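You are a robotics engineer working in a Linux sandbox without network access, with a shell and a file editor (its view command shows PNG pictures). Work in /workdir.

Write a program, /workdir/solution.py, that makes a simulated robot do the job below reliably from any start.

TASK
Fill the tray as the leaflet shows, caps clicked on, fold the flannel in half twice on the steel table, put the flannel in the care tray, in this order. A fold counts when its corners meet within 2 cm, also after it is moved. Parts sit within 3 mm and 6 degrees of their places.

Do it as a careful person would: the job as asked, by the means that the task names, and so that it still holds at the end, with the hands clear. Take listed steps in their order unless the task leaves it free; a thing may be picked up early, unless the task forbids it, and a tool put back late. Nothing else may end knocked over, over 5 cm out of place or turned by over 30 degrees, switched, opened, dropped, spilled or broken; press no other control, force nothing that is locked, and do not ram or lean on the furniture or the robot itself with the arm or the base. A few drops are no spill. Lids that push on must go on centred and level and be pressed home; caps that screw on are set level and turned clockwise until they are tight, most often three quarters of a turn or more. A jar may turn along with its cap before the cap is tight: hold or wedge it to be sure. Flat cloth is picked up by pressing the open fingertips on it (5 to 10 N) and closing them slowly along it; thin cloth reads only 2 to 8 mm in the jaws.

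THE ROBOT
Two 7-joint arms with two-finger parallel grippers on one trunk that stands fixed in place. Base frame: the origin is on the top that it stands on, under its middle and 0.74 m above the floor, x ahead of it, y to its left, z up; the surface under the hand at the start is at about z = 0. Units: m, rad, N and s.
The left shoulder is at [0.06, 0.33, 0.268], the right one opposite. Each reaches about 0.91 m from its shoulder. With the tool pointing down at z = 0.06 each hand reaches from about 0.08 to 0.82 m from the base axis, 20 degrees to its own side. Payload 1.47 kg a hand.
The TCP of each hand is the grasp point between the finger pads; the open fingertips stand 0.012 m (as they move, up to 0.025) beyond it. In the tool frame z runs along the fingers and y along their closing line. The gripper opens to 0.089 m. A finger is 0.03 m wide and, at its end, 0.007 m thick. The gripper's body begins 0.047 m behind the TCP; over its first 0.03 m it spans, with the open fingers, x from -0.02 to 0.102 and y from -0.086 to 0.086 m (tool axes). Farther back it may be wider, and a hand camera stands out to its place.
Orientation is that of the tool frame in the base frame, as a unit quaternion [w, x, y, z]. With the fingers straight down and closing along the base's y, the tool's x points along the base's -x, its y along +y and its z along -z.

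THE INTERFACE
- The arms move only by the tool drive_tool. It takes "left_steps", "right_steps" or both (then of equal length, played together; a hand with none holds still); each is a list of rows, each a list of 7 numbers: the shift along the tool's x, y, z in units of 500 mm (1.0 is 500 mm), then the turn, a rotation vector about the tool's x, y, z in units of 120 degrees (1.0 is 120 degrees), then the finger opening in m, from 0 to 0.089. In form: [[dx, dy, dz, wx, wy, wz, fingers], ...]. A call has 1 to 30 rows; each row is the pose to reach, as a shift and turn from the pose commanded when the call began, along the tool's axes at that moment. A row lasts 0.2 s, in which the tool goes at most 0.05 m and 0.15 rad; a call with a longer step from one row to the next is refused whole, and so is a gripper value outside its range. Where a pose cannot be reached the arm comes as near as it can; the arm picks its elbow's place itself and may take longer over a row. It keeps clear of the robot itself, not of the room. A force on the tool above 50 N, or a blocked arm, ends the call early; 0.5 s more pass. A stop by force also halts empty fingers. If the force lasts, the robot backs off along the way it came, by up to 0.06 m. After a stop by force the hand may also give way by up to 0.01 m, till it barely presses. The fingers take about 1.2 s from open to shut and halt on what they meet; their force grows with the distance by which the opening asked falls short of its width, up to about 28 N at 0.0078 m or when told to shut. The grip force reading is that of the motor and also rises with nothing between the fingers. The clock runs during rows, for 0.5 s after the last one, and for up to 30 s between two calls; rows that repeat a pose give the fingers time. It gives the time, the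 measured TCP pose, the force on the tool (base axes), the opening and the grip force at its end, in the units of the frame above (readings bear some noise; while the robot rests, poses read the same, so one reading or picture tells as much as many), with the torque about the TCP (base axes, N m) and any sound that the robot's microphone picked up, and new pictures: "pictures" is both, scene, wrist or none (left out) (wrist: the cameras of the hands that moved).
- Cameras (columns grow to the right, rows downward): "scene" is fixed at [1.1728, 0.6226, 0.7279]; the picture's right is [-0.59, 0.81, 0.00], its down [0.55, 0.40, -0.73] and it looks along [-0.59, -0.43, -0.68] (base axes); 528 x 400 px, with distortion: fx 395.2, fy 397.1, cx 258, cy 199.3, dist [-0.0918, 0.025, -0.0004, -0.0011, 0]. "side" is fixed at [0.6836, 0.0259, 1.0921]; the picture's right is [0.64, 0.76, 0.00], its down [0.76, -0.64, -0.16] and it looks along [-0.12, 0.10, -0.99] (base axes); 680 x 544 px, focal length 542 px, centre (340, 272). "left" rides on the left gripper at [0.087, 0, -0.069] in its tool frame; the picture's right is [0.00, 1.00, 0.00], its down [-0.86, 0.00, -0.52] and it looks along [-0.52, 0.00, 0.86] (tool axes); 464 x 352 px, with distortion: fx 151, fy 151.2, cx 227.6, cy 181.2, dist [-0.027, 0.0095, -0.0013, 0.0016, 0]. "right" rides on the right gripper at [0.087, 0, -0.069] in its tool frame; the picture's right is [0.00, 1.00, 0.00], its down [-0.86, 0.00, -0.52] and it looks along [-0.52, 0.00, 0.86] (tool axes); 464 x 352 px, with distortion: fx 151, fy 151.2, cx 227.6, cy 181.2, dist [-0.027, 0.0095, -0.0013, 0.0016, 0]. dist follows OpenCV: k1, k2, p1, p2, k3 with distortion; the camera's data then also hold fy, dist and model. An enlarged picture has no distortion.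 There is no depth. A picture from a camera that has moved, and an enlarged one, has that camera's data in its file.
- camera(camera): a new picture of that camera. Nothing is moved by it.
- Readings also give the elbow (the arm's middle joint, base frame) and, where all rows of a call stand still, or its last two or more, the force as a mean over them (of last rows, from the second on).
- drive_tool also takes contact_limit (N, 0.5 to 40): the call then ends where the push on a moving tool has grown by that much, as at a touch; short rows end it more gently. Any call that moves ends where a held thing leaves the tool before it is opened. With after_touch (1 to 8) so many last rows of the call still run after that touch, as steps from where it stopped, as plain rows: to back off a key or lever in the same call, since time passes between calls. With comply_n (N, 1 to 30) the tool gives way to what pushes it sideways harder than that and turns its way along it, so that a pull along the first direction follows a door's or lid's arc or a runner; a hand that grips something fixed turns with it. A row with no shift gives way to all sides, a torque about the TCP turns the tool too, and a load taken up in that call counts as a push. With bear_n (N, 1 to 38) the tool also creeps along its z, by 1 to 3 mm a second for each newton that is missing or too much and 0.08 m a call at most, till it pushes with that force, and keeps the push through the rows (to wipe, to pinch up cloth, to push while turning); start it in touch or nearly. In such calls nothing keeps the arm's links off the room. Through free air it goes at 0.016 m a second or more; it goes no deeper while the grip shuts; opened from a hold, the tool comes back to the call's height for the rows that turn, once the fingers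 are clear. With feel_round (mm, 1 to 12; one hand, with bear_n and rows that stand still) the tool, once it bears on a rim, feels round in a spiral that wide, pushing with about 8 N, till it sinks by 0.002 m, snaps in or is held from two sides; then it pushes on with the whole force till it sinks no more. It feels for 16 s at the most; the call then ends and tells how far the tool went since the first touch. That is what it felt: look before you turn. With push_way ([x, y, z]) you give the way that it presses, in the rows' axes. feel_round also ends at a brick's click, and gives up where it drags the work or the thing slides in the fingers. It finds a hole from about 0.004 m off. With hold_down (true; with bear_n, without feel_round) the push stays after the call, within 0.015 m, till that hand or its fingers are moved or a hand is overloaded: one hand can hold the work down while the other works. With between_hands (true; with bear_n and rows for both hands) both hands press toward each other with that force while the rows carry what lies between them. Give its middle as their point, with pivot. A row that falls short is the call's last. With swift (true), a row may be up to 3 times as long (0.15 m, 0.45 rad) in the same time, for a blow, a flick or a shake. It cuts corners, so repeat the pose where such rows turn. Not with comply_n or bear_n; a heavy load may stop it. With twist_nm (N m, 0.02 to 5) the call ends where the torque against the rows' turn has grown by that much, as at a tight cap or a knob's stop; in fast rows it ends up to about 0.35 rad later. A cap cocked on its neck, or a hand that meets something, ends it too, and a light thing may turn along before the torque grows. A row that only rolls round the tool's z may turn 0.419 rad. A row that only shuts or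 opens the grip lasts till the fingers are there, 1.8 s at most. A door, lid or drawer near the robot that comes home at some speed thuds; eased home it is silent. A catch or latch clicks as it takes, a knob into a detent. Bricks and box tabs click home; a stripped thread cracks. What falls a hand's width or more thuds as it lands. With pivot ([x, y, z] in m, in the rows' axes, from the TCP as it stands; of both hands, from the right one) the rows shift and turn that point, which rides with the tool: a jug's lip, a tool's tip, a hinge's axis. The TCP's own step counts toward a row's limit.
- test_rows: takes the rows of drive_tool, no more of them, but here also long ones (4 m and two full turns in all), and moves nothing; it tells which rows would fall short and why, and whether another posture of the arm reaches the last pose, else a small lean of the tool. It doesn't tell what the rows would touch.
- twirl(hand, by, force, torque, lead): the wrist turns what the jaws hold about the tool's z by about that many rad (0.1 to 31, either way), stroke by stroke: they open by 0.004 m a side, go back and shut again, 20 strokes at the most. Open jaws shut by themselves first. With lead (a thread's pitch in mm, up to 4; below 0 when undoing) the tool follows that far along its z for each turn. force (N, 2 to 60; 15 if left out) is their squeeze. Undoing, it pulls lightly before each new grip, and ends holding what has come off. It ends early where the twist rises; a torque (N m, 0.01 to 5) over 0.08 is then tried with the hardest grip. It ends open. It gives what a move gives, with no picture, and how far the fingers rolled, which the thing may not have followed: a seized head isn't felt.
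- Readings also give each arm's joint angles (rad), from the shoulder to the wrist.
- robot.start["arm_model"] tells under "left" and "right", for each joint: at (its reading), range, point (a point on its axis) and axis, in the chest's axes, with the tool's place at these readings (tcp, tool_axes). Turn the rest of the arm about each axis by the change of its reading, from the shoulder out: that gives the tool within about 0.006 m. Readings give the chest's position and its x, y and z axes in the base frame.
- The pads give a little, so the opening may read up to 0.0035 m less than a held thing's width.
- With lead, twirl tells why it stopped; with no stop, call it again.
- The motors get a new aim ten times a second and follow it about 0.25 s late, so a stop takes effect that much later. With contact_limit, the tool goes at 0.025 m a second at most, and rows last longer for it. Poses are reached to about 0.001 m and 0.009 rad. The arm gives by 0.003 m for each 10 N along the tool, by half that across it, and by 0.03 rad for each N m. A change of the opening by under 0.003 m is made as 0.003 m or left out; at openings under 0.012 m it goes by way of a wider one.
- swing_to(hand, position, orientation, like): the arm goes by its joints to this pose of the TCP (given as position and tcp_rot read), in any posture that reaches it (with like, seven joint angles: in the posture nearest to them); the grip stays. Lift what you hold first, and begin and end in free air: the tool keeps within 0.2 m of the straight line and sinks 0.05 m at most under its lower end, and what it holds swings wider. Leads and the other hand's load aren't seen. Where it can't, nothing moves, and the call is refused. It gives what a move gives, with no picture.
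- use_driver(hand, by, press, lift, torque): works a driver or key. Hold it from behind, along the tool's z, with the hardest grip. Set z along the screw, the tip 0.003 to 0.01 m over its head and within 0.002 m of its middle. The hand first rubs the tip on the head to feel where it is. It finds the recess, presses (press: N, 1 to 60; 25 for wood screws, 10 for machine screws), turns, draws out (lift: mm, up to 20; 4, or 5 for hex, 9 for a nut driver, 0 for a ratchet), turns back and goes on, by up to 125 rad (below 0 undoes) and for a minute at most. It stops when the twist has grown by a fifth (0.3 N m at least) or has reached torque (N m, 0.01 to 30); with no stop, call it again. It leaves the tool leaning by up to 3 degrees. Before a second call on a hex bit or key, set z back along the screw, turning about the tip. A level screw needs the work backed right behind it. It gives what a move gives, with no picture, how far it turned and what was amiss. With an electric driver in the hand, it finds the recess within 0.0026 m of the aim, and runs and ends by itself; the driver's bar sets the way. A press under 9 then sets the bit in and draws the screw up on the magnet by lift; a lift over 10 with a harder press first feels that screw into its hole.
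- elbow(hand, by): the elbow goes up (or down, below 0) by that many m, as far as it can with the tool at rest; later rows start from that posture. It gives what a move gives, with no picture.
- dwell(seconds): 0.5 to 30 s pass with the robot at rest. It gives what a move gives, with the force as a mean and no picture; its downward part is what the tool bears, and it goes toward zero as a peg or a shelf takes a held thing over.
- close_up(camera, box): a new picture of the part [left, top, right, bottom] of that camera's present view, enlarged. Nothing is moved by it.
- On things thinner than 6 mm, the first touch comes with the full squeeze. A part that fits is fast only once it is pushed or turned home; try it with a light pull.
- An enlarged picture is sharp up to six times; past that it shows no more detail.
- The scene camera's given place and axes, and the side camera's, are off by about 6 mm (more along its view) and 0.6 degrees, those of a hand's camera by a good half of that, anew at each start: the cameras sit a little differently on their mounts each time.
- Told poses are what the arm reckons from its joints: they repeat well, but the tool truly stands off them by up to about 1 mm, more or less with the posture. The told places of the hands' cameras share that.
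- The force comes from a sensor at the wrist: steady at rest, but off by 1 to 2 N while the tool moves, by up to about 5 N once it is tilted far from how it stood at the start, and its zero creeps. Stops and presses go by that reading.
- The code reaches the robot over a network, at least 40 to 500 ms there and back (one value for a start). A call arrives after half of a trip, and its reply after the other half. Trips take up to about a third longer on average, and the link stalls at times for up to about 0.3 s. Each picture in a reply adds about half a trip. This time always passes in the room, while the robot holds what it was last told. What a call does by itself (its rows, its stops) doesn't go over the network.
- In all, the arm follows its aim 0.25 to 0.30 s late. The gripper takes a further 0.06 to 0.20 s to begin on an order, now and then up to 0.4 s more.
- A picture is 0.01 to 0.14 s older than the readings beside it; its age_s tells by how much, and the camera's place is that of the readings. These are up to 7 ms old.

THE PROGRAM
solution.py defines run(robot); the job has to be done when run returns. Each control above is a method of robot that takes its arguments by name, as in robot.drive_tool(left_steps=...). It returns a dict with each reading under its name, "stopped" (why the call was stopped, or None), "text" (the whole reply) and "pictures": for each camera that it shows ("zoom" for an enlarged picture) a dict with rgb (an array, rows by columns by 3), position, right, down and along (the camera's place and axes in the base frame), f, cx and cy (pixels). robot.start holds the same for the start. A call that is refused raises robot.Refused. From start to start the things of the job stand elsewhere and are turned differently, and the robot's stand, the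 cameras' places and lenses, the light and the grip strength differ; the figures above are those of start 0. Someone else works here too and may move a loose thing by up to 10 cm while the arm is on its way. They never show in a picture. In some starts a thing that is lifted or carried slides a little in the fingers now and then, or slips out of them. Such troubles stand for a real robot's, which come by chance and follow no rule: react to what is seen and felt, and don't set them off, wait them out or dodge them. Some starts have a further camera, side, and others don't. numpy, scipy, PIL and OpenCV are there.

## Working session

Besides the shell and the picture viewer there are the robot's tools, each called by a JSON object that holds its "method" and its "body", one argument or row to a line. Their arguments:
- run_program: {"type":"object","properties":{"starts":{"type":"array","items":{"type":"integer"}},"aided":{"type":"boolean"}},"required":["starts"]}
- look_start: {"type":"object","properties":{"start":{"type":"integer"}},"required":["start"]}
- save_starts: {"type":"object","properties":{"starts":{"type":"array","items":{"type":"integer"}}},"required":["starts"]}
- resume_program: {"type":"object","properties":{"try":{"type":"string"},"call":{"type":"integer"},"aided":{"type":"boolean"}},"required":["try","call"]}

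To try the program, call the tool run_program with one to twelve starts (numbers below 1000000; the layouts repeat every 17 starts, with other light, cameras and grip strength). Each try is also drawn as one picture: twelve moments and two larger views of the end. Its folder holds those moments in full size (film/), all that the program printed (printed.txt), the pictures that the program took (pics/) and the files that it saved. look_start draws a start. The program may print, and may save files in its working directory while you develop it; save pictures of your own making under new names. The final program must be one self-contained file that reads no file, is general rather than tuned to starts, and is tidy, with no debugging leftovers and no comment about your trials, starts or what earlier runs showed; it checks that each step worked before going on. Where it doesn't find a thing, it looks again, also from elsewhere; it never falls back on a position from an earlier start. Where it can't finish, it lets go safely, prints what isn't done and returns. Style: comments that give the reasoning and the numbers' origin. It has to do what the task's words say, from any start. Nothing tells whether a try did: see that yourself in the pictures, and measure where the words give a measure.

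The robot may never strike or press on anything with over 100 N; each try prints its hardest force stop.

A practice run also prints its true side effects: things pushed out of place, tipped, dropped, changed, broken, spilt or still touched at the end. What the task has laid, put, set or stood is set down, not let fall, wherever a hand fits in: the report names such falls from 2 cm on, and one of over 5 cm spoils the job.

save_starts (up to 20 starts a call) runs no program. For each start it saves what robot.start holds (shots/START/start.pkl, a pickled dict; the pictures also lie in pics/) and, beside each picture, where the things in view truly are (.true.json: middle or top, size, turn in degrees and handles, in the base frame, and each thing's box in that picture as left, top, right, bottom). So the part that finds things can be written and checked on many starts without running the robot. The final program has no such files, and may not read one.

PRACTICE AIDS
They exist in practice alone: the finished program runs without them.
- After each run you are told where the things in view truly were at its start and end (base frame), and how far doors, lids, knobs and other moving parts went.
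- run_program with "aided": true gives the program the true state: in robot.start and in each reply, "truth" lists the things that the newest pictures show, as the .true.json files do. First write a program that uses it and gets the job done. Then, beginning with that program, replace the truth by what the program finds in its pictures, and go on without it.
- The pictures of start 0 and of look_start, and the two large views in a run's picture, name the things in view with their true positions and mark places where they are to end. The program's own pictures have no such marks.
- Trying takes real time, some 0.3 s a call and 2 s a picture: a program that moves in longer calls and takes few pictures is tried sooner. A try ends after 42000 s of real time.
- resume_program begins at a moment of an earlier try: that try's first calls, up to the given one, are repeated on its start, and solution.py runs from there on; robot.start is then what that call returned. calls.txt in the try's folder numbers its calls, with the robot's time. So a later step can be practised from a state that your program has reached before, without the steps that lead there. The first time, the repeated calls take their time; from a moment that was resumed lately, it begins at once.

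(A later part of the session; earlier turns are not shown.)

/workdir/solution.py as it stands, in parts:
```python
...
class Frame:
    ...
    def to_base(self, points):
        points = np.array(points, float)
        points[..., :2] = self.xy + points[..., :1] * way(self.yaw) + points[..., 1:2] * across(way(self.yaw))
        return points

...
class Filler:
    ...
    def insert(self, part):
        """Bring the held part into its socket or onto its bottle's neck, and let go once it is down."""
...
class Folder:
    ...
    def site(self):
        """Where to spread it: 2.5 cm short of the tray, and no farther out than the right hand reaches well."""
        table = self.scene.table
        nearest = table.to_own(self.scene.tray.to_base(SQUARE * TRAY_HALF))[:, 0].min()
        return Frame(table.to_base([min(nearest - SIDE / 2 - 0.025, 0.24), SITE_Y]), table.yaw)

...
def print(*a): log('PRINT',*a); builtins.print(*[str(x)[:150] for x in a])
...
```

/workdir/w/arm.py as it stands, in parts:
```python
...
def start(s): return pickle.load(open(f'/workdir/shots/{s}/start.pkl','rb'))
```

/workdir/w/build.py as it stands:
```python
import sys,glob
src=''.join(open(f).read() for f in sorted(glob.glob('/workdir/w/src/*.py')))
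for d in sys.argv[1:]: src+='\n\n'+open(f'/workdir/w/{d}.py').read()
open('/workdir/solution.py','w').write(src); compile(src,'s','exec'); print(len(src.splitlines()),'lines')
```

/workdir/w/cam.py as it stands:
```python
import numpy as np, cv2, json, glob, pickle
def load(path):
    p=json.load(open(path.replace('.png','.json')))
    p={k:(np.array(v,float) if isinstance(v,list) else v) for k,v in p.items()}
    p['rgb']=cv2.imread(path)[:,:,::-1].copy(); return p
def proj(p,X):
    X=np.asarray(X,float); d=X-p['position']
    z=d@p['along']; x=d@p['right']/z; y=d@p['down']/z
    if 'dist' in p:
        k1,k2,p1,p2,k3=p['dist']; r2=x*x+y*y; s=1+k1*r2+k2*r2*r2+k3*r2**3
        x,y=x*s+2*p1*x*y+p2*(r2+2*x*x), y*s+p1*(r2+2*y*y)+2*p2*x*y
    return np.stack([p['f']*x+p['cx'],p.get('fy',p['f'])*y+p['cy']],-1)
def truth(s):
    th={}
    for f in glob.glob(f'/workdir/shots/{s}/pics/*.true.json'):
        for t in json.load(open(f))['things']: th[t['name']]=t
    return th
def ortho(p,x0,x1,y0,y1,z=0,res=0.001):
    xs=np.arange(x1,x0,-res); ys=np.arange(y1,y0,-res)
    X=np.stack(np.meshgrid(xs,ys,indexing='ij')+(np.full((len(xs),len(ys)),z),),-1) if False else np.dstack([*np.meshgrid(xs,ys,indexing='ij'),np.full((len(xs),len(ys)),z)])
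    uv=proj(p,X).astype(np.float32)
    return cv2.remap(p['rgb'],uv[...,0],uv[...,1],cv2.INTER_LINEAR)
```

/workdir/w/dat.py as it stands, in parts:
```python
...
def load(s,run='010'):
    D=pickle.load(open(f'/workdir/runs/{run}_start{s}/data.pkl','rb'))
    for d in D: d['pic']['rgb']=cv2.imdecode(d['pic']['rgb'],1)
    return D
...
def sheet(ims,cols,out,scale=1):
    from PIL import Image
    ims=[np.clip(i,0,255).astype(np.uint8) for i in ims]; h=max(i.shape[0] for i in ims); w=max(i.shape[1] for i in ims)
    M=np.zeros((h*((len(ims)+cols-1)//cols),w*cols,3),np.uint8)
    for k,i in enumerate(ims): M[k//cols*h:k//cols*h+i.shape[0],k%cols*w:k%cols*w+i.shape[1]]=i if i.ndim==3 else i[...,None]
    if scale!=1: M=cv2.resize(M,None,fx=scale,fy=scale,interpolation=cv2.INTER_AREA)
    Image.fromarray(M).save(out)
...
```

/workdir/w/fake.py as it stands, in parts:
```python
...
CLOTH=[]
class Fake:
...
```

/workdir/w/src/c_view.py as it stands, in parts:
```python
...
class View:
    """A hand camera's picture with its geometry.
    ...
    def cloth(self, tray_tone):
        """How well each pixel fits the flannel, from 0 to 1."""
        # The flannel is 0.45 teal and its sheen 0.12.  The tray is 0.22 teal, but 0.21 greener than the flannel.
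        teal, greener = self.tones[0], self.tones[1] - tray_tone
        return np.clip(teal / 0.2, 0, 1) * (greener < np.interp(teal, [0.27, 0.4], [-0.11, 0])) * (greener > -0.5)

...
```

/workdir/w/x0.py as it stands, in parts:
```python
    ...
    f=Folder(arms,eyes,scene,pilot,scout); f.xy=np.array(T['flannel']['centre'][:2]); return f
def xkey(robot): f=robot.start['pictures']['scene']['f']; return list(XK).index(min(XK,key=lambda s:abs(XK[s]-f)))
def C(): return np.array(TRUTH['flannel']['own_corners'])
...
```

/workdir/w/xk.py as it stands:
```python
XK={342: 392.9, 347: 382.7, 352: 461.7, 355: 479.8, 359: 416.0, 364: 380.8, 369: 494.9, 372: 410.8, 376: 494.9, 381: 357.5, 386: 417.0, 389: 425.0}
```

```bash
cd /workdir/w; cat > mkkeys.py <<'E'
import pickle,sys
D={int(s):pickle.load(open(f'/workdir/shots/{s}/start.pkl','rb')) for s in sys.argv[1:]}
open('/workdir/w/xk.py','w').write('XK='+str({s:float(d['pictures']['scene']['f']+1e3*d['left_position'][0]) for s,d in D.items()})+'\n')
E
python3 mkkeys.py 342 347 352 355 359 364 369 372 376 381 386 389; cat xk.py; sed -i "s/f=robot.start\['pictures'\]\['scene'\]\['f'\];/f=robot.start['pictures']['scene']['f']+1e3*robot.start['left_position'][0];/" x0.py
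cat > dryx.py <<'E'
import sys,os,json,pickle; sys.path.insert(0,'/workdir/w'); os.makedirs('/tmp/dry',exist_ok=True); os.chdir('/tmp/dry')
import dat,numpy as np
g={'__name__':'__main__'}; exec(compile(open('/workdir/solution.py').read(),'sol','exec'),g); dat.lib=lambda *a:g
import fake
from cam import truth
k=int(sys.argv[1]); r=fake.Fake(k,0,0); r.start['truth']=list(truth(k).values()); g['SHOTS']=False; fake.CLOTH.append(1)
def after(name,own,box):
    f=g[name] if name in g else getattr(g['Folder'],name)
    def h(s,*a,**kw):
        o=f(s,*a,**kw); S=s.site(); g['TRUTH']['flannel'].update(own_corners=S.to_base(g['at_height'](np.array(own)*.148,0)).tolist(),lies_open=1); r.heap=S.to_base(g['at_height'](np.where(g['SQUARE']>0,.15,box),0)); return o
    g.__setitem__(name,h) if name in g else setattr(g['Folder'],name,h)
after('spread',g['SQUARE'],[-.15,-.15]); after('xfold1',[[-1,1],[1,1],[1,1],[-1,1]],[-.15,0]); after('xfold2',[[1,1]]*4,[0,0])
g['run'](r); print(r.now['t'])
E
cd ..; python3 w/build.py dev xk x0 x1; for s in 342 347 355; do python3 w/dryx.py $s 2>&1 | tail -3 | cut -c1-200;  grep -c RES /tmp/dry/log.txt; grep "MOVE\|room\|VAR\|SHORT" /tmp/dry/log.txt | tr '\n' ' '; done
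```

```text
XK={342: 832.5, 347: 775.5, 352: 890.3, 355: 710.2, 359: 860.0, 364: 728.2, 369: 739.0, 372: 832.7, 376: 903.5999999999999, 381: 779.8, 386: 795.7, 389: 831.0}
1984 lines
233.1000000000001
23
[7 12] VAR 0 (0.05, 1.0) (0.06, 0.9, 0.07) [60 120] MOVE spine 0.06 0.06 -0.004 10 [75 148] MOVE long 0.05 0.05 -0.003 10 [90 179] MOVE hem 0.06 0.06 -0.004 10 [105 210] MOVE mid 0 0.088 0 10 233.6000000000001
23
[7 12] VAR 1 (0.042, 1.0) (0.06, 0.65, 0.07) [61 122] MOVE long 0.05 0.05 -0.003 10 [76 154] MOVE spine 0.06 0.06 -0.004 10 [91 181] MOVE end 0.05 0.05 -0.003 10 [106 209] MOVE midv 0 0.088 0 10    BUMP tray 137
228.0000000000001
23
[7 12] VAR 3 (0.05, 1.0) (0.06, 0.65, 0.05) [57 117] MOVE end 0.05 0.05 -0.003 10 [72 144] MOVE long 0.035 0.06 -0.003 8 [87 176] MOVE spine 0.04 0.075 -0.004 10 [102 204] MOVE midv 0 0.088 0 10 
```

{"method": "run_program", "body": {
  "starts": [342,347,352,355,359,364,369,372,376,381,386,389],
  "aided": true
}}

```text
start 342: the program ran to its end; ended at 257 s after 143 calls; force stops 0; side effects: none; picture: runs/013_start342/film.png
truly, at the start (base frame, m): antiseptic spray bottle middle [0.715, 0.514, 0.042], turned 46.0 degrees; mouth drops bottle middle [0.543, 0.5, 0.036], turned 46.0 degrees; wound gel jar middle [0.57, 0.446, 0.026], turned 104.0 degrees; wound powder shaker middle [0.834, 0.405, 0.033], turned 36.0 degrees; swab tube middle [0.625, 0.37, 0.038], turned 36.0 degrees; orange cap middle [0.676, 0.386, 0.013], turned 70.0 degrees; blue cap middle [0.726, 0.344, 0.012], turned -106.0 degrees; white cap middle [0.639, 0.123, 0.008], turned 57.0 degrees; yellow cap middle [0.578, 0.025, 0.009], turned 6.0 degrees; red cap middle [0.716, 0.232, 0.01], turned -109.0 degrees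; flannel middle [0.32, -0.075, 0.019], its own corners [[0.244, -0.137, 0.003], [0.302, -0.046, 0.003], [0.379, 0.071, 0.032], [0.381, -0.187, 0.003]], 38% lying open; steel table top [0.322, 0.244, 0.0], turned 45.0 degrees; care tray inside top [0.448, 0.21, 0.004], turned 144.0 degrees; leaflet middle [0.369, 0.562, 0.133], turned 46.0 degrees; care tray middle [0.464, 0.232, 0.017], turned 144.0 degrees
truly, at the end (base frame, m): antiseptic spray bottle middle [0.715, 0.514, 0.042], turned 46.0 degrees; mouth drops bottle middle [0.543, 0.5, 0.036], turned 46.0 degrees; wound gel jar middle [0.57, 0.446, 0.026], turned 104.0 degrees; wound powder shaker middle [0.834, 0.405, 0.033], turned 36.0 degrees; swab tube middle [0.625, 0.37, 0.038], turned 36.0 degrees; orange cap middle [0.676, 0.386, 0.013], turned 70.0 degrees; blue cap middle [0.726, 0.344, 0.012], turned -106.0 degrees; white cap middle [0.639, 0.123, 0.008], turned 57.0 degrees; yellow cap middle [0.578, 0.025, 0.009], turned 6.0 degrees; red cap middle [0.716, 0.232, 0.01], turned -109.0 degrees; flannel middle [0.329, 0.055, 0.014], its own corners [[0.295, 0.152, 0.01], [0.309, 0.124, 0.003], [0.316, 0.149, 0.003], [0.316, 0.159, 0.006]], 27% lying open; steel table top [0.322, 0.244, 0.0], turned 45.0 degrees; care tray inside top [0.457, 0.22, 0.004], turned 144.0 degrees; care tray middle [0.473, 0.242, 0.017], turned 144.0 degrees

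start 347: the program ran to its end; ended at 233 s after 102 calls; force stops 0; side effects: none; picture: runs/013_start347/film.png
truly, at the start (base frame, m): antiseptic spray bottle middle [0.727, 0.6, 0.042], turned 98.0 degrees; mouth drops bottle middle [0.706, 0.542, 0.036], turned -98.0 degrees; wound gel jar middle [0.64, 0.591, 0.026], turned -12.0 degrees; wound powder shaker middle [0.687, 0.462, 0.033], turned 59.0 degrees; swab tube middle [0.713, 0.381, 0.038], turned -52.0 degrees; orange cap middle [0.775, 0.337, 0.013], turned 172.0 degrees; blue cap middle [0.768, 0.469, 0.012], turned -34.0 degrees; white cap middle [0.612, 0.123, 0.008], turned 74.0 degrees; yellow cap middle [0.469, 0.099, 0.009], turned 139.0 degrees; red cap middle [0.783, 0.231, 0.01], turned -89.0 degrees; flannel middle [0.291, -0.065, 0.021], its own corners [[0.21, -0.12, 0.003], [0.289, -0.045, 0.003], [0.339, 0.069, 0.003], [0.278, -0.135, 0.019]], 24% lying open; steel table top [0.322, 0.244, 0.0], turned 45.0 degrees; care tray inside top [0.513, 0.336, 0.004], turned 45.0 degrees; leaflet middle [0.327, 0.528, 0.133], turned 34.0 degrees; care tray middle [0.532, 0.316, 0.017], turned 45.0 degrees
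truly, at the end (base frame, m): antiseptic spray bottle middle [0.727, 0.6, 0.042], turned 98.0 degrees; mouth drops bottle middle [0.706, 0.542, 0.036], turned -98.0 degrees; wound gel jar middle [0.64, 0.591, 0.026], turned -12.0 degrees; wound powder shaker middle [0.687, 0.462, 0.033], turned 59.0 degrees; swab tube middle [0.713, 0.381, 0.038], turned -52.0 degrees; orange cap middle [0.775, 0.337, 0.013], turned 172.0 degrees; blue cap middle [0.768, 0.469, 0.012], turned -34.0 degrees; white cap middle [0.612, 0.123, 0.008], turned 74.0 degrees; yellow cap middle [0.469, 0.099, 0.009], turned 139.0 degrees; red cap middle [0.783, 0.231, 0.01], turned -89.0 degrees; flannel middle [0.414, -0.028, 0.01], its own corners [[0.482, 0.05, 0.012], [0.489, -0.04, 0.003], [0.348, -0.208, 0.003], [0.268, 0.069, 0.003]], 60% lying open; steel table top [0.322, 0.244, 0.0], turned 45.0 degrees; care tray inside top [0.513, 0.336, 0.004], turned 45.0 degrees; care tray middle [0.532, 0.316, 0.017], turned 45.0 degrees
trouble not spread

start 352: the program ran to its end; ended at 133 s after 78 calls; force stops 0; side effects: none; picture: runs/013_start352/film.png
truly, at the start (base frame, m): antiseptic spray bottle middle [0.662, 0.192, 0.042], turned -55.0 degrees; mouth drops bottle middle [0.783, 0.526, 0.036], turned 175.0 degrees; wound gel jar middle [0.746, 0.248, 0.026], turned 41.0 degrees; wound powder shaker middle [0.703, 0.496, 0.033], turned 51.0 degrees; swab tube middle [0.742, 0.44, 0.038], turned 66.0 degrees; orange cap middle [0.712, 0.401, 0.013], turned -41.0 degrees; blue cap middle [0.79, 0.328, 0.012], turned -38.0 degrees; white cap middle [0.649, 0.118, 0.008], turned -142.0 degrees; yellow cap middle [0.485, 0.128, 0.009], turned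 -78.0 degrees; red cap middle [0.575, 0.119, 0.01], turned -66.0 degrees; flannel middle [0.323, -0.04, 0.018], its own corners [[0.292, -0.132, 0.003], [0.296, -0.014, 0.003], [0.292, 0.108, 0.003], [0.432, -0.098, 0.003]], 37% lying open; steel table top [0.322, 0.244, 0.0], turned 45.0 degrees; care tray inside top [0.513, 0.336, 0.004], turned 45.0 degrees; leaflet middle [0.323, 0.49, 0.133], turned 41.0 degrees; care tray middle [0.532, 0.316, 0.017], turned 45.0 degrees
truly, at the end (base frame, m): antiseptic spray bottle middle [0.662, 0.192, 0.042], turned -55.0 degrees; mouth drops bottle middle [0.783, 0.526, 0.036], turned 175.0 degrees; wound gel jar middle [0.746, 0.248, 0.026], turned 41.0 degrees; wound powder shaker middle [0.703, 0.496, 0.033], turned 51.0 degrees; swab tube middle [0.742, 0.44, 0.038], turned 66.0 degrees; orange cap middle [0.712, 0.401, 0.013], turned -41.0 degrees; blue cap middle [0.79, 0.328, 0.012], turned -38.0 degrees; white cap middle [0.649, 0.118, 0.008], turned -142.0 degrees; yellow cap middle [0.485, 0.128, 0.009], turned -78.0 degrees; red cap middle [0.575, 0.119, 0.01], turned -66.0 degrees; flannel middle [0.35, 0.092, 0.012], its own corners [[0.334, 0.178, 0.029], [0.361, 0.196, 0.003], [0.357, 0.195, 0.012], [0.367, 0.188, 0.018]], 28% lying open; steel table top [0.322, 0.244, 0.0], turned 45.0 degrees; care tray inside top [0.513, 0.336, 0.004], turned 45.0 degrees; care tray middle [0.532, 0.316, 0.017], turned 45.0 degrees; leaflet middle [0.323, 0.49, 0.133], turned 41.0 degrees
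Refused: row 1 steps farther than a row can; nothing moved

start 355: the program ran to its end; ended at 216 s after 107 calls; force stops 0; side effects: none; picture: runs/013_start355/film.png
truly, at the start (base frame, m): antiseptic spray bottle middle [0.691, 0.483, 0.042], turned -80.0 degrees; mouth drops bottle middle [0.48, 0.486, 0.036], turned 65.0 degrees; wound gel jar middle [0.743, 0.545, 0.026], turned -175.0 degrees; wound powder shaker middle [0.602, 0.493, 0.033], turned -94.0 degrees; swab tube middle [0.662, 0.353, 0.038], turned 160.0 degrees; orange cap middle [0.757, 0.33, 0.013], turned 4.0 degrees; blue cap middle [0.691, 0.191, 0.012], turned -132.0 degrees; white cap middle [0.548, 0.018, 0.008], turned -9.0 degrees; yellow cap middle [0.608, 0.07, 0.009], turned 92.0 degrees; red cap middle [0.649, 0.128, 0.01], turned -67.0 degrees; flannel middle [0.243, -0.001, 0.017], its own corners [[0.22, -0.106, 0.003], [0.211, 0.021, 0.003], [0.193, 0.143, 0.003], [0.383, -0.012, 0.003]], 40% lying open; steel table top [0.322, 0.244, 0.0], turned 45.0 degrees; care tray inside top [0.436, 0.267, 0.004], turned 52.0 degrees; leaflet middle [0.3, 0.528, 0.133], turned 52.0 degrees; care tray middle [0.458, 0.25, 0.017], turned 52.0 degrees
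truly, at the end (base frame, m): antiseptic spray bottle middle [0.691, 0.483, 0.042], turned -80.0 degrees; mouth drops bottle middle [0.48, 0.486, 0.036], turned 65.0 degrees; wound gel jar middle [0.743, 0.545, 0.026], turned -175.0 degrees; wound powder shaker middle [0.602, 0.493, 0.033], turned -94.0 degrees; swab tube middle [0.662, 0.353, 0.038], turned 160.0 degrees; orange cap middle [0.757, 0.33, 0.013], turned 4.0 degrees; blue cap middle [0.691, 0.191, 0.012], turned -132.0 degrees; white cap middle [0.548, 0.018, 0.008], turned -9.0 degrees; yellow cap middle [0.608, 0.07, 0.009], turned 92.0 degrees; red cap middle [0.649, 0.128, 0.01], turned -67.0 degrees; flannel middle [0.335, 0.071, 0.02], its own corners [[0.294, 0.15, 0.019], [0.274, 0.138, 0.003], [0.298, 0.153, 0.008], [0.315, 0.159, 0.019]], 24% lying open; steel table top [0.322, 0.244, 0.0], turned 45.0 degrees; care tray inside top [0.443, 0.274, 0.004], turned 51.0 degrees; care tray middle [0.465, 0.257, 0.017], turned 51.0 degrees

start 359: the program ran to its end; ended at 267 s after 142 calls; force stops 0; side effects: none; picture: runs/013_start359/film.png
truly, at the start (base frame, m): antiseptic spray bottle middle [0.715, 0.514, 0.042], turned 46.0 degrees; mouth drops bottle middle [0.543, 0.5, 0.036], turned 46.0 degrees; wound gel jar middle [0.57, 0.446, 0.026], turned 104.0 degrees; wound powder shaker middle [0.834, 0.405, 0.033], turned 36.0 degrees; swab tube middle [0.625, 0.37, 0.038], turned 36.0 degrees; orange cap middle [0.676, 0.386, 0.013], turned 70.0 degrees; blue cap middle [0.726, 0.344, 0.012], turned -106.0 degrees; white cap middle [0.639, 0.123, 0.008], turned 57.0 degrees; yellow cap middle [0.578, 0.025, 0.009], turned 6.0 degrees; red cap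 middle [0.716, 0.232, 0.01], turned -109.0 degrees; flannel middle [0.32, -0.075, 0.019], its own corners [[0.244, -0.137, 0.003], [0.302, -0.046, 0.003], [0.379, 0.071, 0.032], [0.381, -0.187, 0.003]], 38% lying open; steel table top [0.322, 0.244, 0.0], turned 45.0 degrees; care tray inside top [0.448, 0.21, 0.004], turned 144.0 degrees; leaflet middle [0.369, 0.562, 0.133], turned 46.0 degrees; care tray middle [0.464, 0.232, 0.017], turned 144.0 degrees
truly, at the end (base frame, m): antiseptic spray bottle middle [0.715, 0.514, 0.042], turned 46.0 degrees; mouth drops bottle middle [0.543, 0.5, 0.036], turned 46.0 degrees; wound gel jar middle [0.57, 0.446, 0.026], turned 104.0 degrees; wound powder shaker middle [0.834, 0.405, 0.033], turned 36.0 degrees; swab tube middle [0.625, 0.37, 0.038], turned 36.0 degrees; orange cap middle [0.676, 0.386, 0.013], turned 70.0 degrees; blue cap middle [0.726, 0.344, 0.012], turned -106.0 degrees; white cap middle [0.639, 0.123, 0.008], turned 57.0 degrees; yellow cap middle [0.578, 0.025, 0.009], turned 6.0 degrees; red cap middle [0.716, 0.232, 0.01], turned -109.0 degrees; flannel middle [0.301, 0.068, 0.019], its own corners [[0.262, 0.147, 0.016], [0.246, 0.123, 0.009], [0.294, 0.162, 0.003], [0.289, 0.152, 0.009]], 24% lying open; steel table top [0.322, 0.244, 0.0], turned 45.0 degrees; care tray inside top [0.456, 0.22, 0.004], turned 144.0 degrees; care tray middle [0.473, 0.242, 0.017], turned 144.0 degrees

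start 364: the program ran to its end; ended at 275 s after 150 calls; force stops 0; side effects: none; picture: runs/013_start364/film.png
truly, at the start (base frame, m): antiseptic spray bottle middle [0.727, 0.6, 0.042], turned 98.0 degrees; mouth drops bottle middle [0.706, 0.542, 0.036], turned -98.0 degrees; wound gel jar middle [0.64, 0.591, 0.026], turned -12.0 degrees; wound powder shaker middle [0.687, 0.462, 0.033], turned 59.0 degrees; swab tube middle [0.713, 0.381, 0.038], turned -52.0 degrees; orange cap middle [0.775, 0.337, 0.013], turned 172.0 degrees; blue cap middle [0.768, 0.469, 0.012], turned -34.0 degrees; white cap middle [0.612, 0.123, 0.008], turned 74.0 degrees; yellow cap middle [0.469, 0.099, 0.009], turned 139.0 degrees; red cap middle [0.783, 0.231, 0.01], turned -89.0 degrees; flannel middle [0.291, -0.065, 0.021], its own corners [[0.21, -0.12, 0.003], [0.289, -0.045, 0.003], [0.339, 0.069, 0.003], [0.278, -0.135, 0.019]], 24% lying open; steel table top [0.322, 0.244, 0.0], turned 45.0 degrees; care tray inside top [0.513, 0.336, 0.004], turned 45.0 degrees; leaflet middle [0.327, 0.528, 0.133], turned 34.0 degrees; care tray middle [0.532, 0.316, 0.017], turned 45.0 degrees
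truly, at the end (base frame, m): antiseptic spray bottle middle [0.727, 0.6, 0.042], turned 98.0 degrees; mouth drops bottle middle [0.706, 0.542, 0.036], turned -98.0 degrees; wound gel jar middle [0.64, 0.591, 0.026], turned -12.0 degrees; wound powder shaker middle [0.687, 0.462, 0.033], turned 59.0 degrees; swab tube middle [0.713, 0.381, 0.038], turned -52.0 degrees; orange cap middle [0.775, 0.337, 0.013], turned 172.0 degrees; blue cap middle [0.768, 0.469, 0.012], turned -34.0 degrees; white cap middle [0.612, 0.123, 0.008], turned 74.0 degrees; yellow cap middle [0.482, 0.128, 0.009], turned 110.0 degrees; red cap middle [0.783, 0.231, 0.01], turned -89.0 degrees; flannel middle [0.359, 0.088, 0.015], its own corners [[0.336, 0.13, 0.003], [0.325, 0.179, 0.013], [0.344, 0.184, 0.012], [0.327, 0.171, 0.025]], 27% lying open; steel table top [0.322, 0.244, 0.0], turned 45.0 degrees; care tray inside top [0.513, 0.336, 0.004], turned 45.0 degrees; care tray middle [0.532, 0.316, 0.017], turned 45.0 degrees

start 369: the program ran to its end; ended at 138 s after 75 calls; force stops 0; side effects: none; picture: runs/013_start369/film.png
truly, at the start (base frame, m): antiseptic spray bottle middle [0.662, 0.192, 0.042], turned -55.0 degrees; mouth drops bottle middle [0.783, 0.526, 0.036], turned 175.0 degrees; wound gel jar middle [0.746, 0.248, 0.026], turned 41.0 degrees; wound powder shaker middle [0.703, 0.496, 0.033], turned 51.0 degrees; swab tube middle [0.742, 0.44, 0.038], turned 66.0 degrees; orange cap middle [0.712, 0.401, 0.013], turned -41.0 degrees; blue cap middle [0.79, 0.328, 0.012], turned -38.0 degrees; white cap middle [0.649, 0.118, 0.008], turned -142.0 degrees; yellow cap middle [0.485, 0.128, 0.009], turned -78.0 degrees;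 red cap middle [0.575, 0.119, 0.01], turned -66.0 degrees; flannel middle [0.323, -0.04, 0.018], its own corners [[0.292, -0.132, 0.003], [0.296, -0.014, 0.003], [0.292, 0.108, 0.003], [0.432, -0.098, 0.003]], 37% lying open; steel table top [0.322, 0.244, 0.0], turned 45.0 degrees; care tray inside top [0.513, 0.336, 0.004], turned 45.0 degrees; leaflet middle [0.323, 0.49, 0.133], turned 41.0 degrees; care tray middle [0.532, 0.316, 0.017], turned 45.0 degrees
truly, at the end (base frame, m): antiseptic spray bottle middle [0.662, 0.192, 0.042], turned -55.0 degrees; mouth drops bottle middle [0.783, 0.526, 0.036], turned 175.0 degrees; wound gel jar middle [0.746, 0.248, 0.026], turned 41.0 degrees; wound powder shaker middle [0.703, 0.496, 0.033], turned 51.0 degrees; swab tube middle [0.742, 0.44, 0.038], turned 66.0 degrees; orange cap middle [0.712, 0.401, 0.013], turned -41.0 degrees; blue cap middle [0.79, 0.328, 0.012], turned -38.0 degrees; white cap middle [0.649, 0.118, 0.008], turned -142.0 degrees; yellow cap middle [0.485, 0.128, 0.009], turned -78.0 degrees; red cap middle [0.575, 0.119, 0.01], turned -66.0 degrees; flannel middle [0.347, 0.096, 0.012], its own corners [[0.325, 0.182, 0.027], [0.358, 0.197, 0.003], [0.352, 0.201, 0.012], [0.35, 0.195, 0.018]], 27% lying open; steel table top [0.322, 0.244, 0.0], turned 45.0 degrees; care tray inside top [0.513, 0.336, 0.004], turned 45.0 degrees; care tray middle [0.532, 0.316, 0.017], turned 45.0 degrees; leaflet middle [0.323, 0.49, 0.133], turned 41.0 degrees
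Refused: row 1 steps farther than a row can; nothing moved

start 372: the program ran to its end; ended at 302 s after 143 calls; force stops 0; side effects: none; picture: runs/013_start372/film.png
truly, at the start (base frame, m): antiseptic spray bottle middle [0.691, 0.483, 0.042], turned -80.0 degrees; mouth drops bottle middle [0.48, 0.486, 0.036], turned 65.0 degrees; wound gel jar middle [0.743, 0.545, 0.026], turned -175.0 degrees; wound powder shaker middle [0.602, 0.493, 0.033], turned -94.0 degrees; swab tube middle [0.662, 0.353, 0.038], turned 160.0 degrees; orange cap middle [0.757, 0.33, 0.013], turned 4.0 degrees; blue cap middle [0.691, 0.191, 0.012], turned -132.0 degrees; white cap middle [0.548, 0.018, 0.008], turned -9.0 degrees; yellow cap middle [0.608, 0.07, 0.009], turned 92.0 degrees; red cap middle [0.649, 0.128, 0.01], turned -67.0 degrees; flannel middle [0.243, -0.001, 0.017], its own corners [[0.22, -0.106, 0.003], [0.211, 0.021, 0.003], [0.193, 0.143, 0.003], [0.383, -0.012, 0.003]], 40% lying open; steel table top [0.322, 0.244, 0.0], turned 45.0 degrees; care tray inside top [0.436, 0.267, 0.004], turned 52.0 degrees; leaflet middle [0.3, 0.528, 0.133], turned 52.0 degrees; care tray middle [0.458, 0.25, 0.017], turned 52.0 degrees
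truly, at the end (base frame, m): antiseptic spray bottle middle [0.691, 0.483, 0.042], turned -80.0 degrees; mouth drops bottle middle [0.48, 0.486, 0.036], turned 65.0 degrees; wound gel jar middle [0.743, 0.545, 0.026], turned -175.0 degrees; wound powder shaker middle [0.602, 0.493, 0.033], turned -94.0 degrees; swab tube middle [0.662, 0.353, 0.038], turned 160.0 degrees; orange cap middle [0.757, 0.33, 0.013], turned 4.0 degrees; blue cap middle [0.691, 0.191, 0.012], turned -132.0 degrees; white cap middle [0.548, 0.018, 0.008], turned -9.0 degrees; yellow cap middle [0.608, 0.07, 0.009], turned 92.0 degrees; red cap middle [0.649, 0.128, 0.01], turned -67.0 degrees; flannel middle [0.312, 0.066, 0.019], its own corners [[0.291, 0.146, 0.012], [0.321, 0.121, 0.003], [0.308, 0.166, 0.003], [0.313, 0.147, 0.011]], 24% lying open; steel table top [0.322, 0.244, 0.0], turned 45.0 degrees; care tray inside top [0.446, 0.276, 0.004], turned 50.0 degrees; care tray middle [0.467, 0.259, 0.017], turned 50.0 degrees

start 376: the program ran to its end; ended at 160 s after 87 calls; force stops 0; side effects: none; picture: runs/013_start376/film.png
truly, at the start (base frame, m): antiseptic spray bottle middle [0.715, 0.514, 0.042], turned 46.0 degrees; mouth drops bottle middle [0.543, 0.5, 0.036], turned 46.0 degrees; wound gel jar middle [0.57, 0.446, 0.026], turned 104.0 degrees; wound powder shaker middle [0.834, 0.405, 0.033], turned 36.0 degrees; swab tube middle [0.625, 0.37, 0.038], turned 36.0 degrees; orange cap middle [0.676, 0.386, 0.013], turned 70.0 degrees; blue cap middle [0.726, 0.344, 0.012], turned -106.0 degrees; white cap middle [0.639, 0.123, 0.008], turned 57.0 degrees; yellow cap middle [0.578, 0.025, 0.009], turned 6.0 degrees; red cap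 middle [0.716, 0.232, 0.01], turned -109.0 degrees; flannel middle [0.32, -0.075, 0.019], its own corners [[0.244, -0.137, 0.003], [0.302, -0.046, 0.003], [0.379, 0.071, 0.032], [0.381, -0.187, 0.003]], 38% lying open; steel table top [0.322, 0.244, 0.0], turned 45.0 degrees; care tray inside top [0.448, 0.21, 0.004], turned 144.0 degrees; leaflet middle [0.369, 0.562, 0.133], turned 46.0 degrees; care tray middle [0.464, 0.232, 0.017], turned 144.0 degrees
truly, at the end (base frame, m): antiseptic spray bottle middle [0.715, 0.514, 0.042], turned 46.0 degrees; mouth drops bottle middle [0.543, 0.5, 0.036], turned 46.0 degrees; wound gel jar middle [0.57, 0.446, 0.026], turned 104.0 degrees; wound powder shaker middle [0.834, 0.405, 0.033], turned 36.0 degrees; swab tube middle [0.625, 0.37, 0.038], turned 36.0 degrees; orange cap middle [0.676, 0.386, 0.013], turned 70.0 degrees; blue cap middle [0.726, 0.344, 0.012], turned -106.0 degrees; white cap middle [0.639, 0.123, 0.008], turned 57.0 degrees; yellow cap middle [0.578, 0.025, 0.009], turned 6.0 degrees; red cap middle [0.716, 0.232, 0.01], turned -109.0 degrees; flannel middle [0.31, 0.025, 0.013], its own corners [[0.284, 0.118, 0.016], [0.264, 0.122, 0.003], [0.304, 0.123, 0.006], [0.313, 0.118, 0.014]], 29% lying open; steel table top [0.322, 0.244, 0.0], turned 45.0 degrees; care tray inside top [0.46, 0.224, 0.004], turned 145.0 degrees; care tray middle [0.476, 0.246, 0.017], turned 145.0 degrees

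start 381: the program ran to its end; ended at 227 s after 102 calls; force stops 0; side effects: none; picture: runs/013_start381/film.png
truly, at the start (base frame, m): antiseptic spray bottle middle [0.727, 0.6, 0.042], turned 98.0 degrees; mouth drops bottle middle [0.706, 0.542, 0.036], turned -98.0 degrees; wound gel jar middle [0.64, 0.591, 0.026], turned -12.0 degrees; wound powder shaker middle [0.687, 0.462, 0.033], turned 59.0 degrees; swab tube middle [0.713, 0.381, 0.038], turned -52.0 degrees; orange cap middle [0.775, 0.337, 0.013], turned 172.0 degrees; blue cap middle [0.768, 0.469, 0.012], turned -34.0 degrees; white cap middle [0.612, 0.123, 0.008], turned 74.0 degrees; yellow cap middle [0.469, 0.099, 0.009], turned 139.0 degrees; red cap middle [0.783, 0.231, 0.01], turned -89.0 degrees; flannel middle [0.291, -0.065, 0.021], its own corners [[0.21, -0.12, 0.003], [0.289, -0.045, 0.003], [0.339, 0.069, 0.003], [0.278, -0.135, 0.019]], 24% lying open; steel table top [0.322, 0.244, 0.0], turned 45.0 degrees; care tray inside top [0.513, 0.336, 0.004], turned 45.0 degrees; leaflet middle [0.327, 0.528, 0.133], turned 34.0 degrees; care tray middle [0.532, 0.316, 0.017], turned 45.0 degrees
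truly, at the end (base frame, m): antiseptic spray bottle middle [0.727, 0.6, 0.042], turned 98.0 degrees; mouth drops bottle middle [0.706, 0.542, 0.036], turned -98.0 degrees; wound gel jar middle [0.64, 0.591, 0.026], turned -12.0 degrees; wound powder shaker middle [0.687, 0.462, 0.033], turned 59.0 degrees; swab tube middle [0.713, 0.381, 0.038], turned -52.0 degrees; orange cap middle [0.775, 0.337, 0.013], turned 172.0 degrees; blue cap middle [0.768, 0.469, 0.012], turned -34.0 degrees; white cap middle [0.612, 0.123, 0.008], turned 74.0 degrees; yellow cap middle [0.471, 0.098, 0.009], turned 141.0 degrees; red cap middle [0.783, 0.231, 0.01], turned -89.0 degrees; flannel middle [0.36, -0.054, 0.004], its own corners [[0.322, 0.148, 0.004], [0.163, -0.103, 0.005], [0.336, -0.166, 0.003], [0.561, -0.015, 0.003]], 92% lying open; steel table top [0.322, 0.244, 0.0], turned 45.0 degrees; care tray inside top [0.513, 0.336, 0.004], turned 45.0 degrees; care tray middle [0.532, 0.316, 0.017], turned 45.0 degrees
trouble not spread

start 386: the program ran to its end; ended at 136 s after 77 calls; force stops 0; side effects: none; picture: runs/013_start386/film.png
truly, at the start (base frame, m): antiseptic spray bottle middle [0.662, 0.192, 0.042], turned -55.0 degrees; mouth drops bottle middle [0.783, 0.526, 0.036], turned 175.0 degrees; wound gel jar middle [0.746, 0.248, 0.026], turned 41.0 degrees; wound powder shaker middle [0.703, 0.496, 0.033], turned 51.0 degrees; swab tube middle [0.742, 0.44, 0.038], turned 66.0 degrees; orange cap middle [0.712, 0.401, 0.013], turned -41.0 degrees; blue cap middle [0.79, 0.328, 0.012], turned -38.0 degrees; white cap middle [0.649, 0.118, 0.008], turned -142.0 degrees; yellow cap middle [0.485, 0.128, 0.009],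 turned -78.0 degrees; red cap middle [0.575, 0.119, 0.01], turned -66.0 degrees; flannel middle [0.323, -0.04, 0.018], its own corners [[0.292, -0.132, 0.003], [0.296, -0.014, 0.003], [0.292, 0.108, 0.003], [0.432, -0.098, 0.003]], 37% lying open; steel table top [0.322, 0.244, 0.0], turned 45.0 degrees; care tray inside top [0.513, 0.336, 0.004], turned 45.0 degrees; leaflet middle [0.323, 0.49, 0.133], turned 41.0 degrees; care tray middle [0.532, 0.316, 0.017], turned 45.0 degrees
truly, at the end (base frame, m): antiseptic spray bottle middle [0.662, 0.192, 0.042], turned -55.0 degrees; mouth drops bottle middle [0.783, 0.526, 0.036], turned 175.0 degrees; wound gel jar middle [0.746, 0.248, 0.026], turned 41.0 degrees; wound powder shaker middle [0.703, 0.496, 0.033], turned 51.0 degrees; swab tube middle [0.742, 0.44, 0.038], turned 66.0 degrees; orange cap middle [0.712, 0.401, 0.013], turned -41.0 degrees; blue cap middle [0.79, 0.328, 0.012], turned -38.0 degrees; white cap middle [0.649, 0.118, 0.008], turned -142.0 degrees; yellow cap middle [0.485, 0.128, 0.009], turned -78.0 degrees; red cap middle [0.575, 0.119, 0.01], turned -66.0 degrees; flannel middle [0.346, 0.094, 0.013], its own corners [[0.325, 0.185, 0.021], [0.352, 0.203, 0.003], [0.361, 0.194, 0.012], [0.352, 0.182, 0.018]], 29% lying open; steel table top [0.322, 0.244, 0.0], turned 45.0 degrees; care tray inside top [0.513, 0.336, 0.004], turned 45.0 degrees; care tray middle [0.532, 0.316, 0.017], turned 45.0 degrees; leaflet middle [0.323, 0.49, 0.133], turned 41.0 degrees
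Refused: row 1 steps farther than a row can; nothing moved

start 389: the program ran to its end; ended at 185 s after 86 calls; force stops 0; side effects: none; picture: runs/013_start389/film.png
truly, at the start (base frame, m): antiseptic spray bottle middle [0.691, 0.483, 0.042], turned -80.0 degrees; mouth drops bottle middle [0.48, 0.486, 0.036], turned 65.0 degrees; wound gel jar middle [0.743, 0.545, 0.026], turned -175.0 degrees; wound powder shaker middle [0.602, 0.493, 0.033], turned -94.0 degrees; swab tube middle [0.662, 0.353, 0.038], turned 160.0 degrees; orange cap middle [0.757, 0.33, 0.013], turned 4.0 degrees; blue cap middle [0.691, 0.191, 0.012], turned -132.0 degrees; white cap middle [0.548, 0.018, 0.008], turned -9.0 degrees; yellow cap middle [0.608, 0.07, 0.009], turned 92.0 degrees; red cap middle [0.649, 0.128, 0.01], turned -67.0 degrees; flannel middle [0.243, -0.001, 0.017], its own corners [[0.22, -0.106, 0.003], [0.211, 0.021, 0.003], [0.193, 0.143, 0.003], [0.383, -0.012, 0.003]], 40% lying open; steel table top [0.322, 0.244, 0.0], turned 45.0 degrees; care tray inside top [0.436, 0.267, 0.004], turned 52.0 degrees; leaflet middle [0.3, 0.528, 0.133], turned 52.0 degrees; care tray middle [0.458, 0.25, 0.017], turned 52.0 degrees
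truly, at the end (base frame, m): antiseptic spray bottle middle [0.691, 0.483, 0.042], turned -80.0 degrees; mouth drops bottle middle [0.48, 0.486, 0.036], turned 65.0 degrees; wound gel jar middle [0.743, 0.545, 0.026], turned -175.0 degrees; wound powder shaker middle [0.602, 0.493, 0.033], turned -94.0 degrees; swab tube middle [0.662, 0.353, 0.038], turned 160.0 degrees; orange cap middle [0.757, 0.33, 0.013], turned 4.0 degrees; blue cap middle [0.691, 0.191, 0.012], turned -132.0 degrees; white cap middle [0.548, 0.018, 0.008], turned -9.0 degrees; yellow cap middle [0.608, 0.07, 0.009], turned 92.0 degrees; red cap middle [0.649, 0.128, 0.01], turned -67.0 degrees; flannel middle [0.288, 0.067, 0.013], its own corners [[0.292, 0.151, 0.024], [0.273, 0.181, 0.003], [0.316, 0.155, 0.013], [0.305, 0.155, 0.017]], 28% lying open; steel table top [0.322, 0.244, 0.0], turned 45.0 degrees; care tray inside top [0.448, 0.278, 0.004], turned 49.0 degrees; care tray middle [0.469, 0.26, 0.017], turned 49.0 degrees
```

```bash
cd /workdir
R=013; for s in 342 347 352 355 359 364 369 372 376 381 386 389; do grep -h "VAR\|RES f1_[ow]\|RES f2_[ow]" runs/${R}_start$s/log.txt | grep -v "_over" | sed 's/^\[[0-9 ]*\] //; s/, /,/g; s/RES //; s/base//' | sed "s/^VAR/$s/" ; done
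```

```text
342 0 (0.05,1.0) (0.06,0.9,0.07)
f1_open [[7,-8,23],[-1,1,6]]  [313,306,3] [17,323,5] max  0.52 0.028
f1_wiped [[7,-8,23],[-1,1,6]]  [313,306,3] [17,323,5] max  0.52 0.028
f2_open [[-1,1,6],[-68,-1,58],[-83,1,47]]  [320,306,3]  max 83 0.25 0.061
f2_wiped [[0,0,5],[13,-4,8],[1,2,19]]  [338,304,3]  max 14 0.27 0.036
347 1 (0.042,1.0) (0.06,0.65,0.07)
352 2 (0.035,1.0) (0.06,0.9,0.05)
f1_open [[-1,-16,17],[-4,1,11]]  [387,314,3] [93,328,6] max  0.53 0.023
f1_wiped [[-1,-14,15],[-4,1,11]]  [387,314,3] [93,328,6] max  0.53 0.021
f2_open [[-4,2,9],[-1,-10,15],[-32,6,26]]  [394,313,3]  max 34 0.28 0.041
f2_wiped [[-4,2,9],[-1,-10,15],[-32,6,26]]  [394,313,3]  max 34 0.28 0.041
355 3 (0.05,1.0) (0.06,0.65,0.05)
f1_open [[7,-16,25],[3,-7,12]]  [326,318,3] [30,323,3] max  0.51 0.028
f1_wiped [[7,-16,25],[3,-7,12]]  [326,318,3] [30,323,3] max  0.51 0.028
f2_open [[3,-6,9],[-59,-11,57],[-71,-6,51]]  [327,319,3]  max 74 0.25 0.061
f2_wiped [[3,-6,6],[16,-12,11],[6,-1,18]]  [351,312,3]  max 20 0.27 0.04
359 4 (0.042,1.0) (0.05,0.9,0.07)
f1_open [[5,-19,17],[1,-11,9]]  [305,311,3] [8,317,6] max  0.53 0.023
f1_wiped [[5,-19,17],[1,-11,9]]  [305,311,3] [8,317,6] max  0.53 0.023
f2_open [[1,-11,6],[-5,-12,13],[-26,8,16]]  [313,311,3]  max 33 0.28 0.041
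f2_wiped [[1,-11,6],[-5,-12,13],[-26,8,16]]  [313,311,3]  max 33 0.28 0.041
364 5 (0.035,1.0) (0.05,0.65,0.07)
f1_open [[3,-7,14],[0,-14,19]]  [364,321,4] [69,304,4] max  0.52 0.023
f1_wiped [[3,-7,14],[1,-12,18]]  [364,321,4] [69,304,4] max  0.52 0.022
f2_open [[1,-8,10],[5,-11,16],[-55,-4,38]]  [369,321,4]  max 60 0.27 0.056
f2_wiped [[1,-8,11],[5,-11,16],[-17,-3,23]]  [369,321,4]  max 23 0.27 0.045
369 6 (0.05,0.75) (0.05,0.9,0.05)
f1_open [[6,-11,20],[-1,6,9]]  [378,320,3] [81,322,6] max  0.51 0.026
f1_wiped [[6,-11,20],[-1,6,9]]  [378,320,3] [81,322,6] max  0.51 0.026
f2_open [[-1,7,9],[-7,4,15],[-34,13,24]]  [392,316,3]  max 36 0.27 0.039
f2_wiped [[-1,7,9],[-7,4,15],[-34,13,24]]  [392,316,3]  max 36 0.27 0.039
372 7 (0.042,0.75) (0.05,0.65,0.05)
f1_open [[8,-15,24],[1,-6,12]]  [320,321,3] [23,323,3] max  0.5 0.027
f1_wiped [[8,-15,24],[1,-6,12]]  [320,321,3] [23,323,3] max  0.5 0.027
f2_open [[1,-5,8],[1,-3,13],[-89,-1,32]]  [332,318,3]  max 91 0.27 0.055
f2_wiped [[1,-5,8],[1,-3,13],[-17,6,20]]  [332,318,3]  max 21 0.27 0.038
376 8 (0.035,0.75) (0.042,0.9,0.07)
f1_open [[3,-21,19],[-9,-11,14]]  [308,307,3] [13,326,5] max  0.52 0.024
f1_wiped [[3,-21,19],[-9,-11,14]]  [308,307,3] [13,326,5] max  0.52 0.024
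f2_open [[-8,-9,8],[-10,-13,15],[-40,-1,47]]  [319,306,3]  max 40 0.28 0.05
f2_wiped [[-8,-9,6],[-9,-13,13],[-25,3,18]]  [319,306,3]  max 26 0.28 0.043
381 9 (0.05,0.75) (0.042,0.65,0.07)
386 10 (0.042,0.75) (0.042,0.9,0.05)
f1_open [[6,-23,17],[1,-14,11]]  [374,328,3] [79,324,6] max  0.53 0.023
f1_wiped [[5,-22,17],[1,-14,11]]  [374,328,3] [79,324,6] max  0.53 0.023
f2_open [[0,-13,9],[-15,-15,15],[-32,6,18]]  [392,325,3]  max 37 0.29 0.041
f2_wiped [[0,-13,9],[-15,-15,15],[-32,6,18]]  [392,325,3]  max 37 0.29 0.041
389 11 (0.035,0.75) (0.042,0.65,0.05)
f1_open [[7,-16,21],[-1,-9,19]]  [315,329,3] [18,324,4] max  0.52 0.025
f1_wiped [[7,-16,21],[-1,-9,19]]  [315,329,3] [18,324,4] max  0.52 0.025
f2_open [[-1,-5,14],[-8,-9,19],[-25,2,22]]  [331,326,3]  max 25 0.28 0.039
f2_wiped [[-1,-5,14],[-8,-9,19],[-25,2,22]]  [331,326,3]  max 25 0.28 0.039
```

```bash
cd /workdir; cat > w/vs.py <<'E'
import sys,glob,cv2,numpy as np; sys.path.insert(0,'/workdir/w'); from dat import sheet
run,starts,tags=sys.argv[1],sys.argv[2].split(','),sys.argv[3].split(','); ims=[]
for s in starts:
    for t in tags:
        f=sorted(glob.glob(f'/workdir/runs/{run}_start{s}/v_*{t}.png')); im=cv2.imread(f[0])[...,::-1].copy() if f else np.zeros((400,528,3),np.uint8)
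        cv2.putText(im,s+' '+t,(5,22),0,.8,(255,255,0),2); ims.append(im)
sheet(ims,int(sys.argv[5]) if len(sys.argv)>5 else len(tags),'/tmp/a.png',float(sys.argv[4]) if len(sys.argv)>4 else .6)
E
python3 w/vs.py 013 355,386,372 f1_wiped,f2_taken,f2_over,f2_wiped .7
```

```text
(no output)
```

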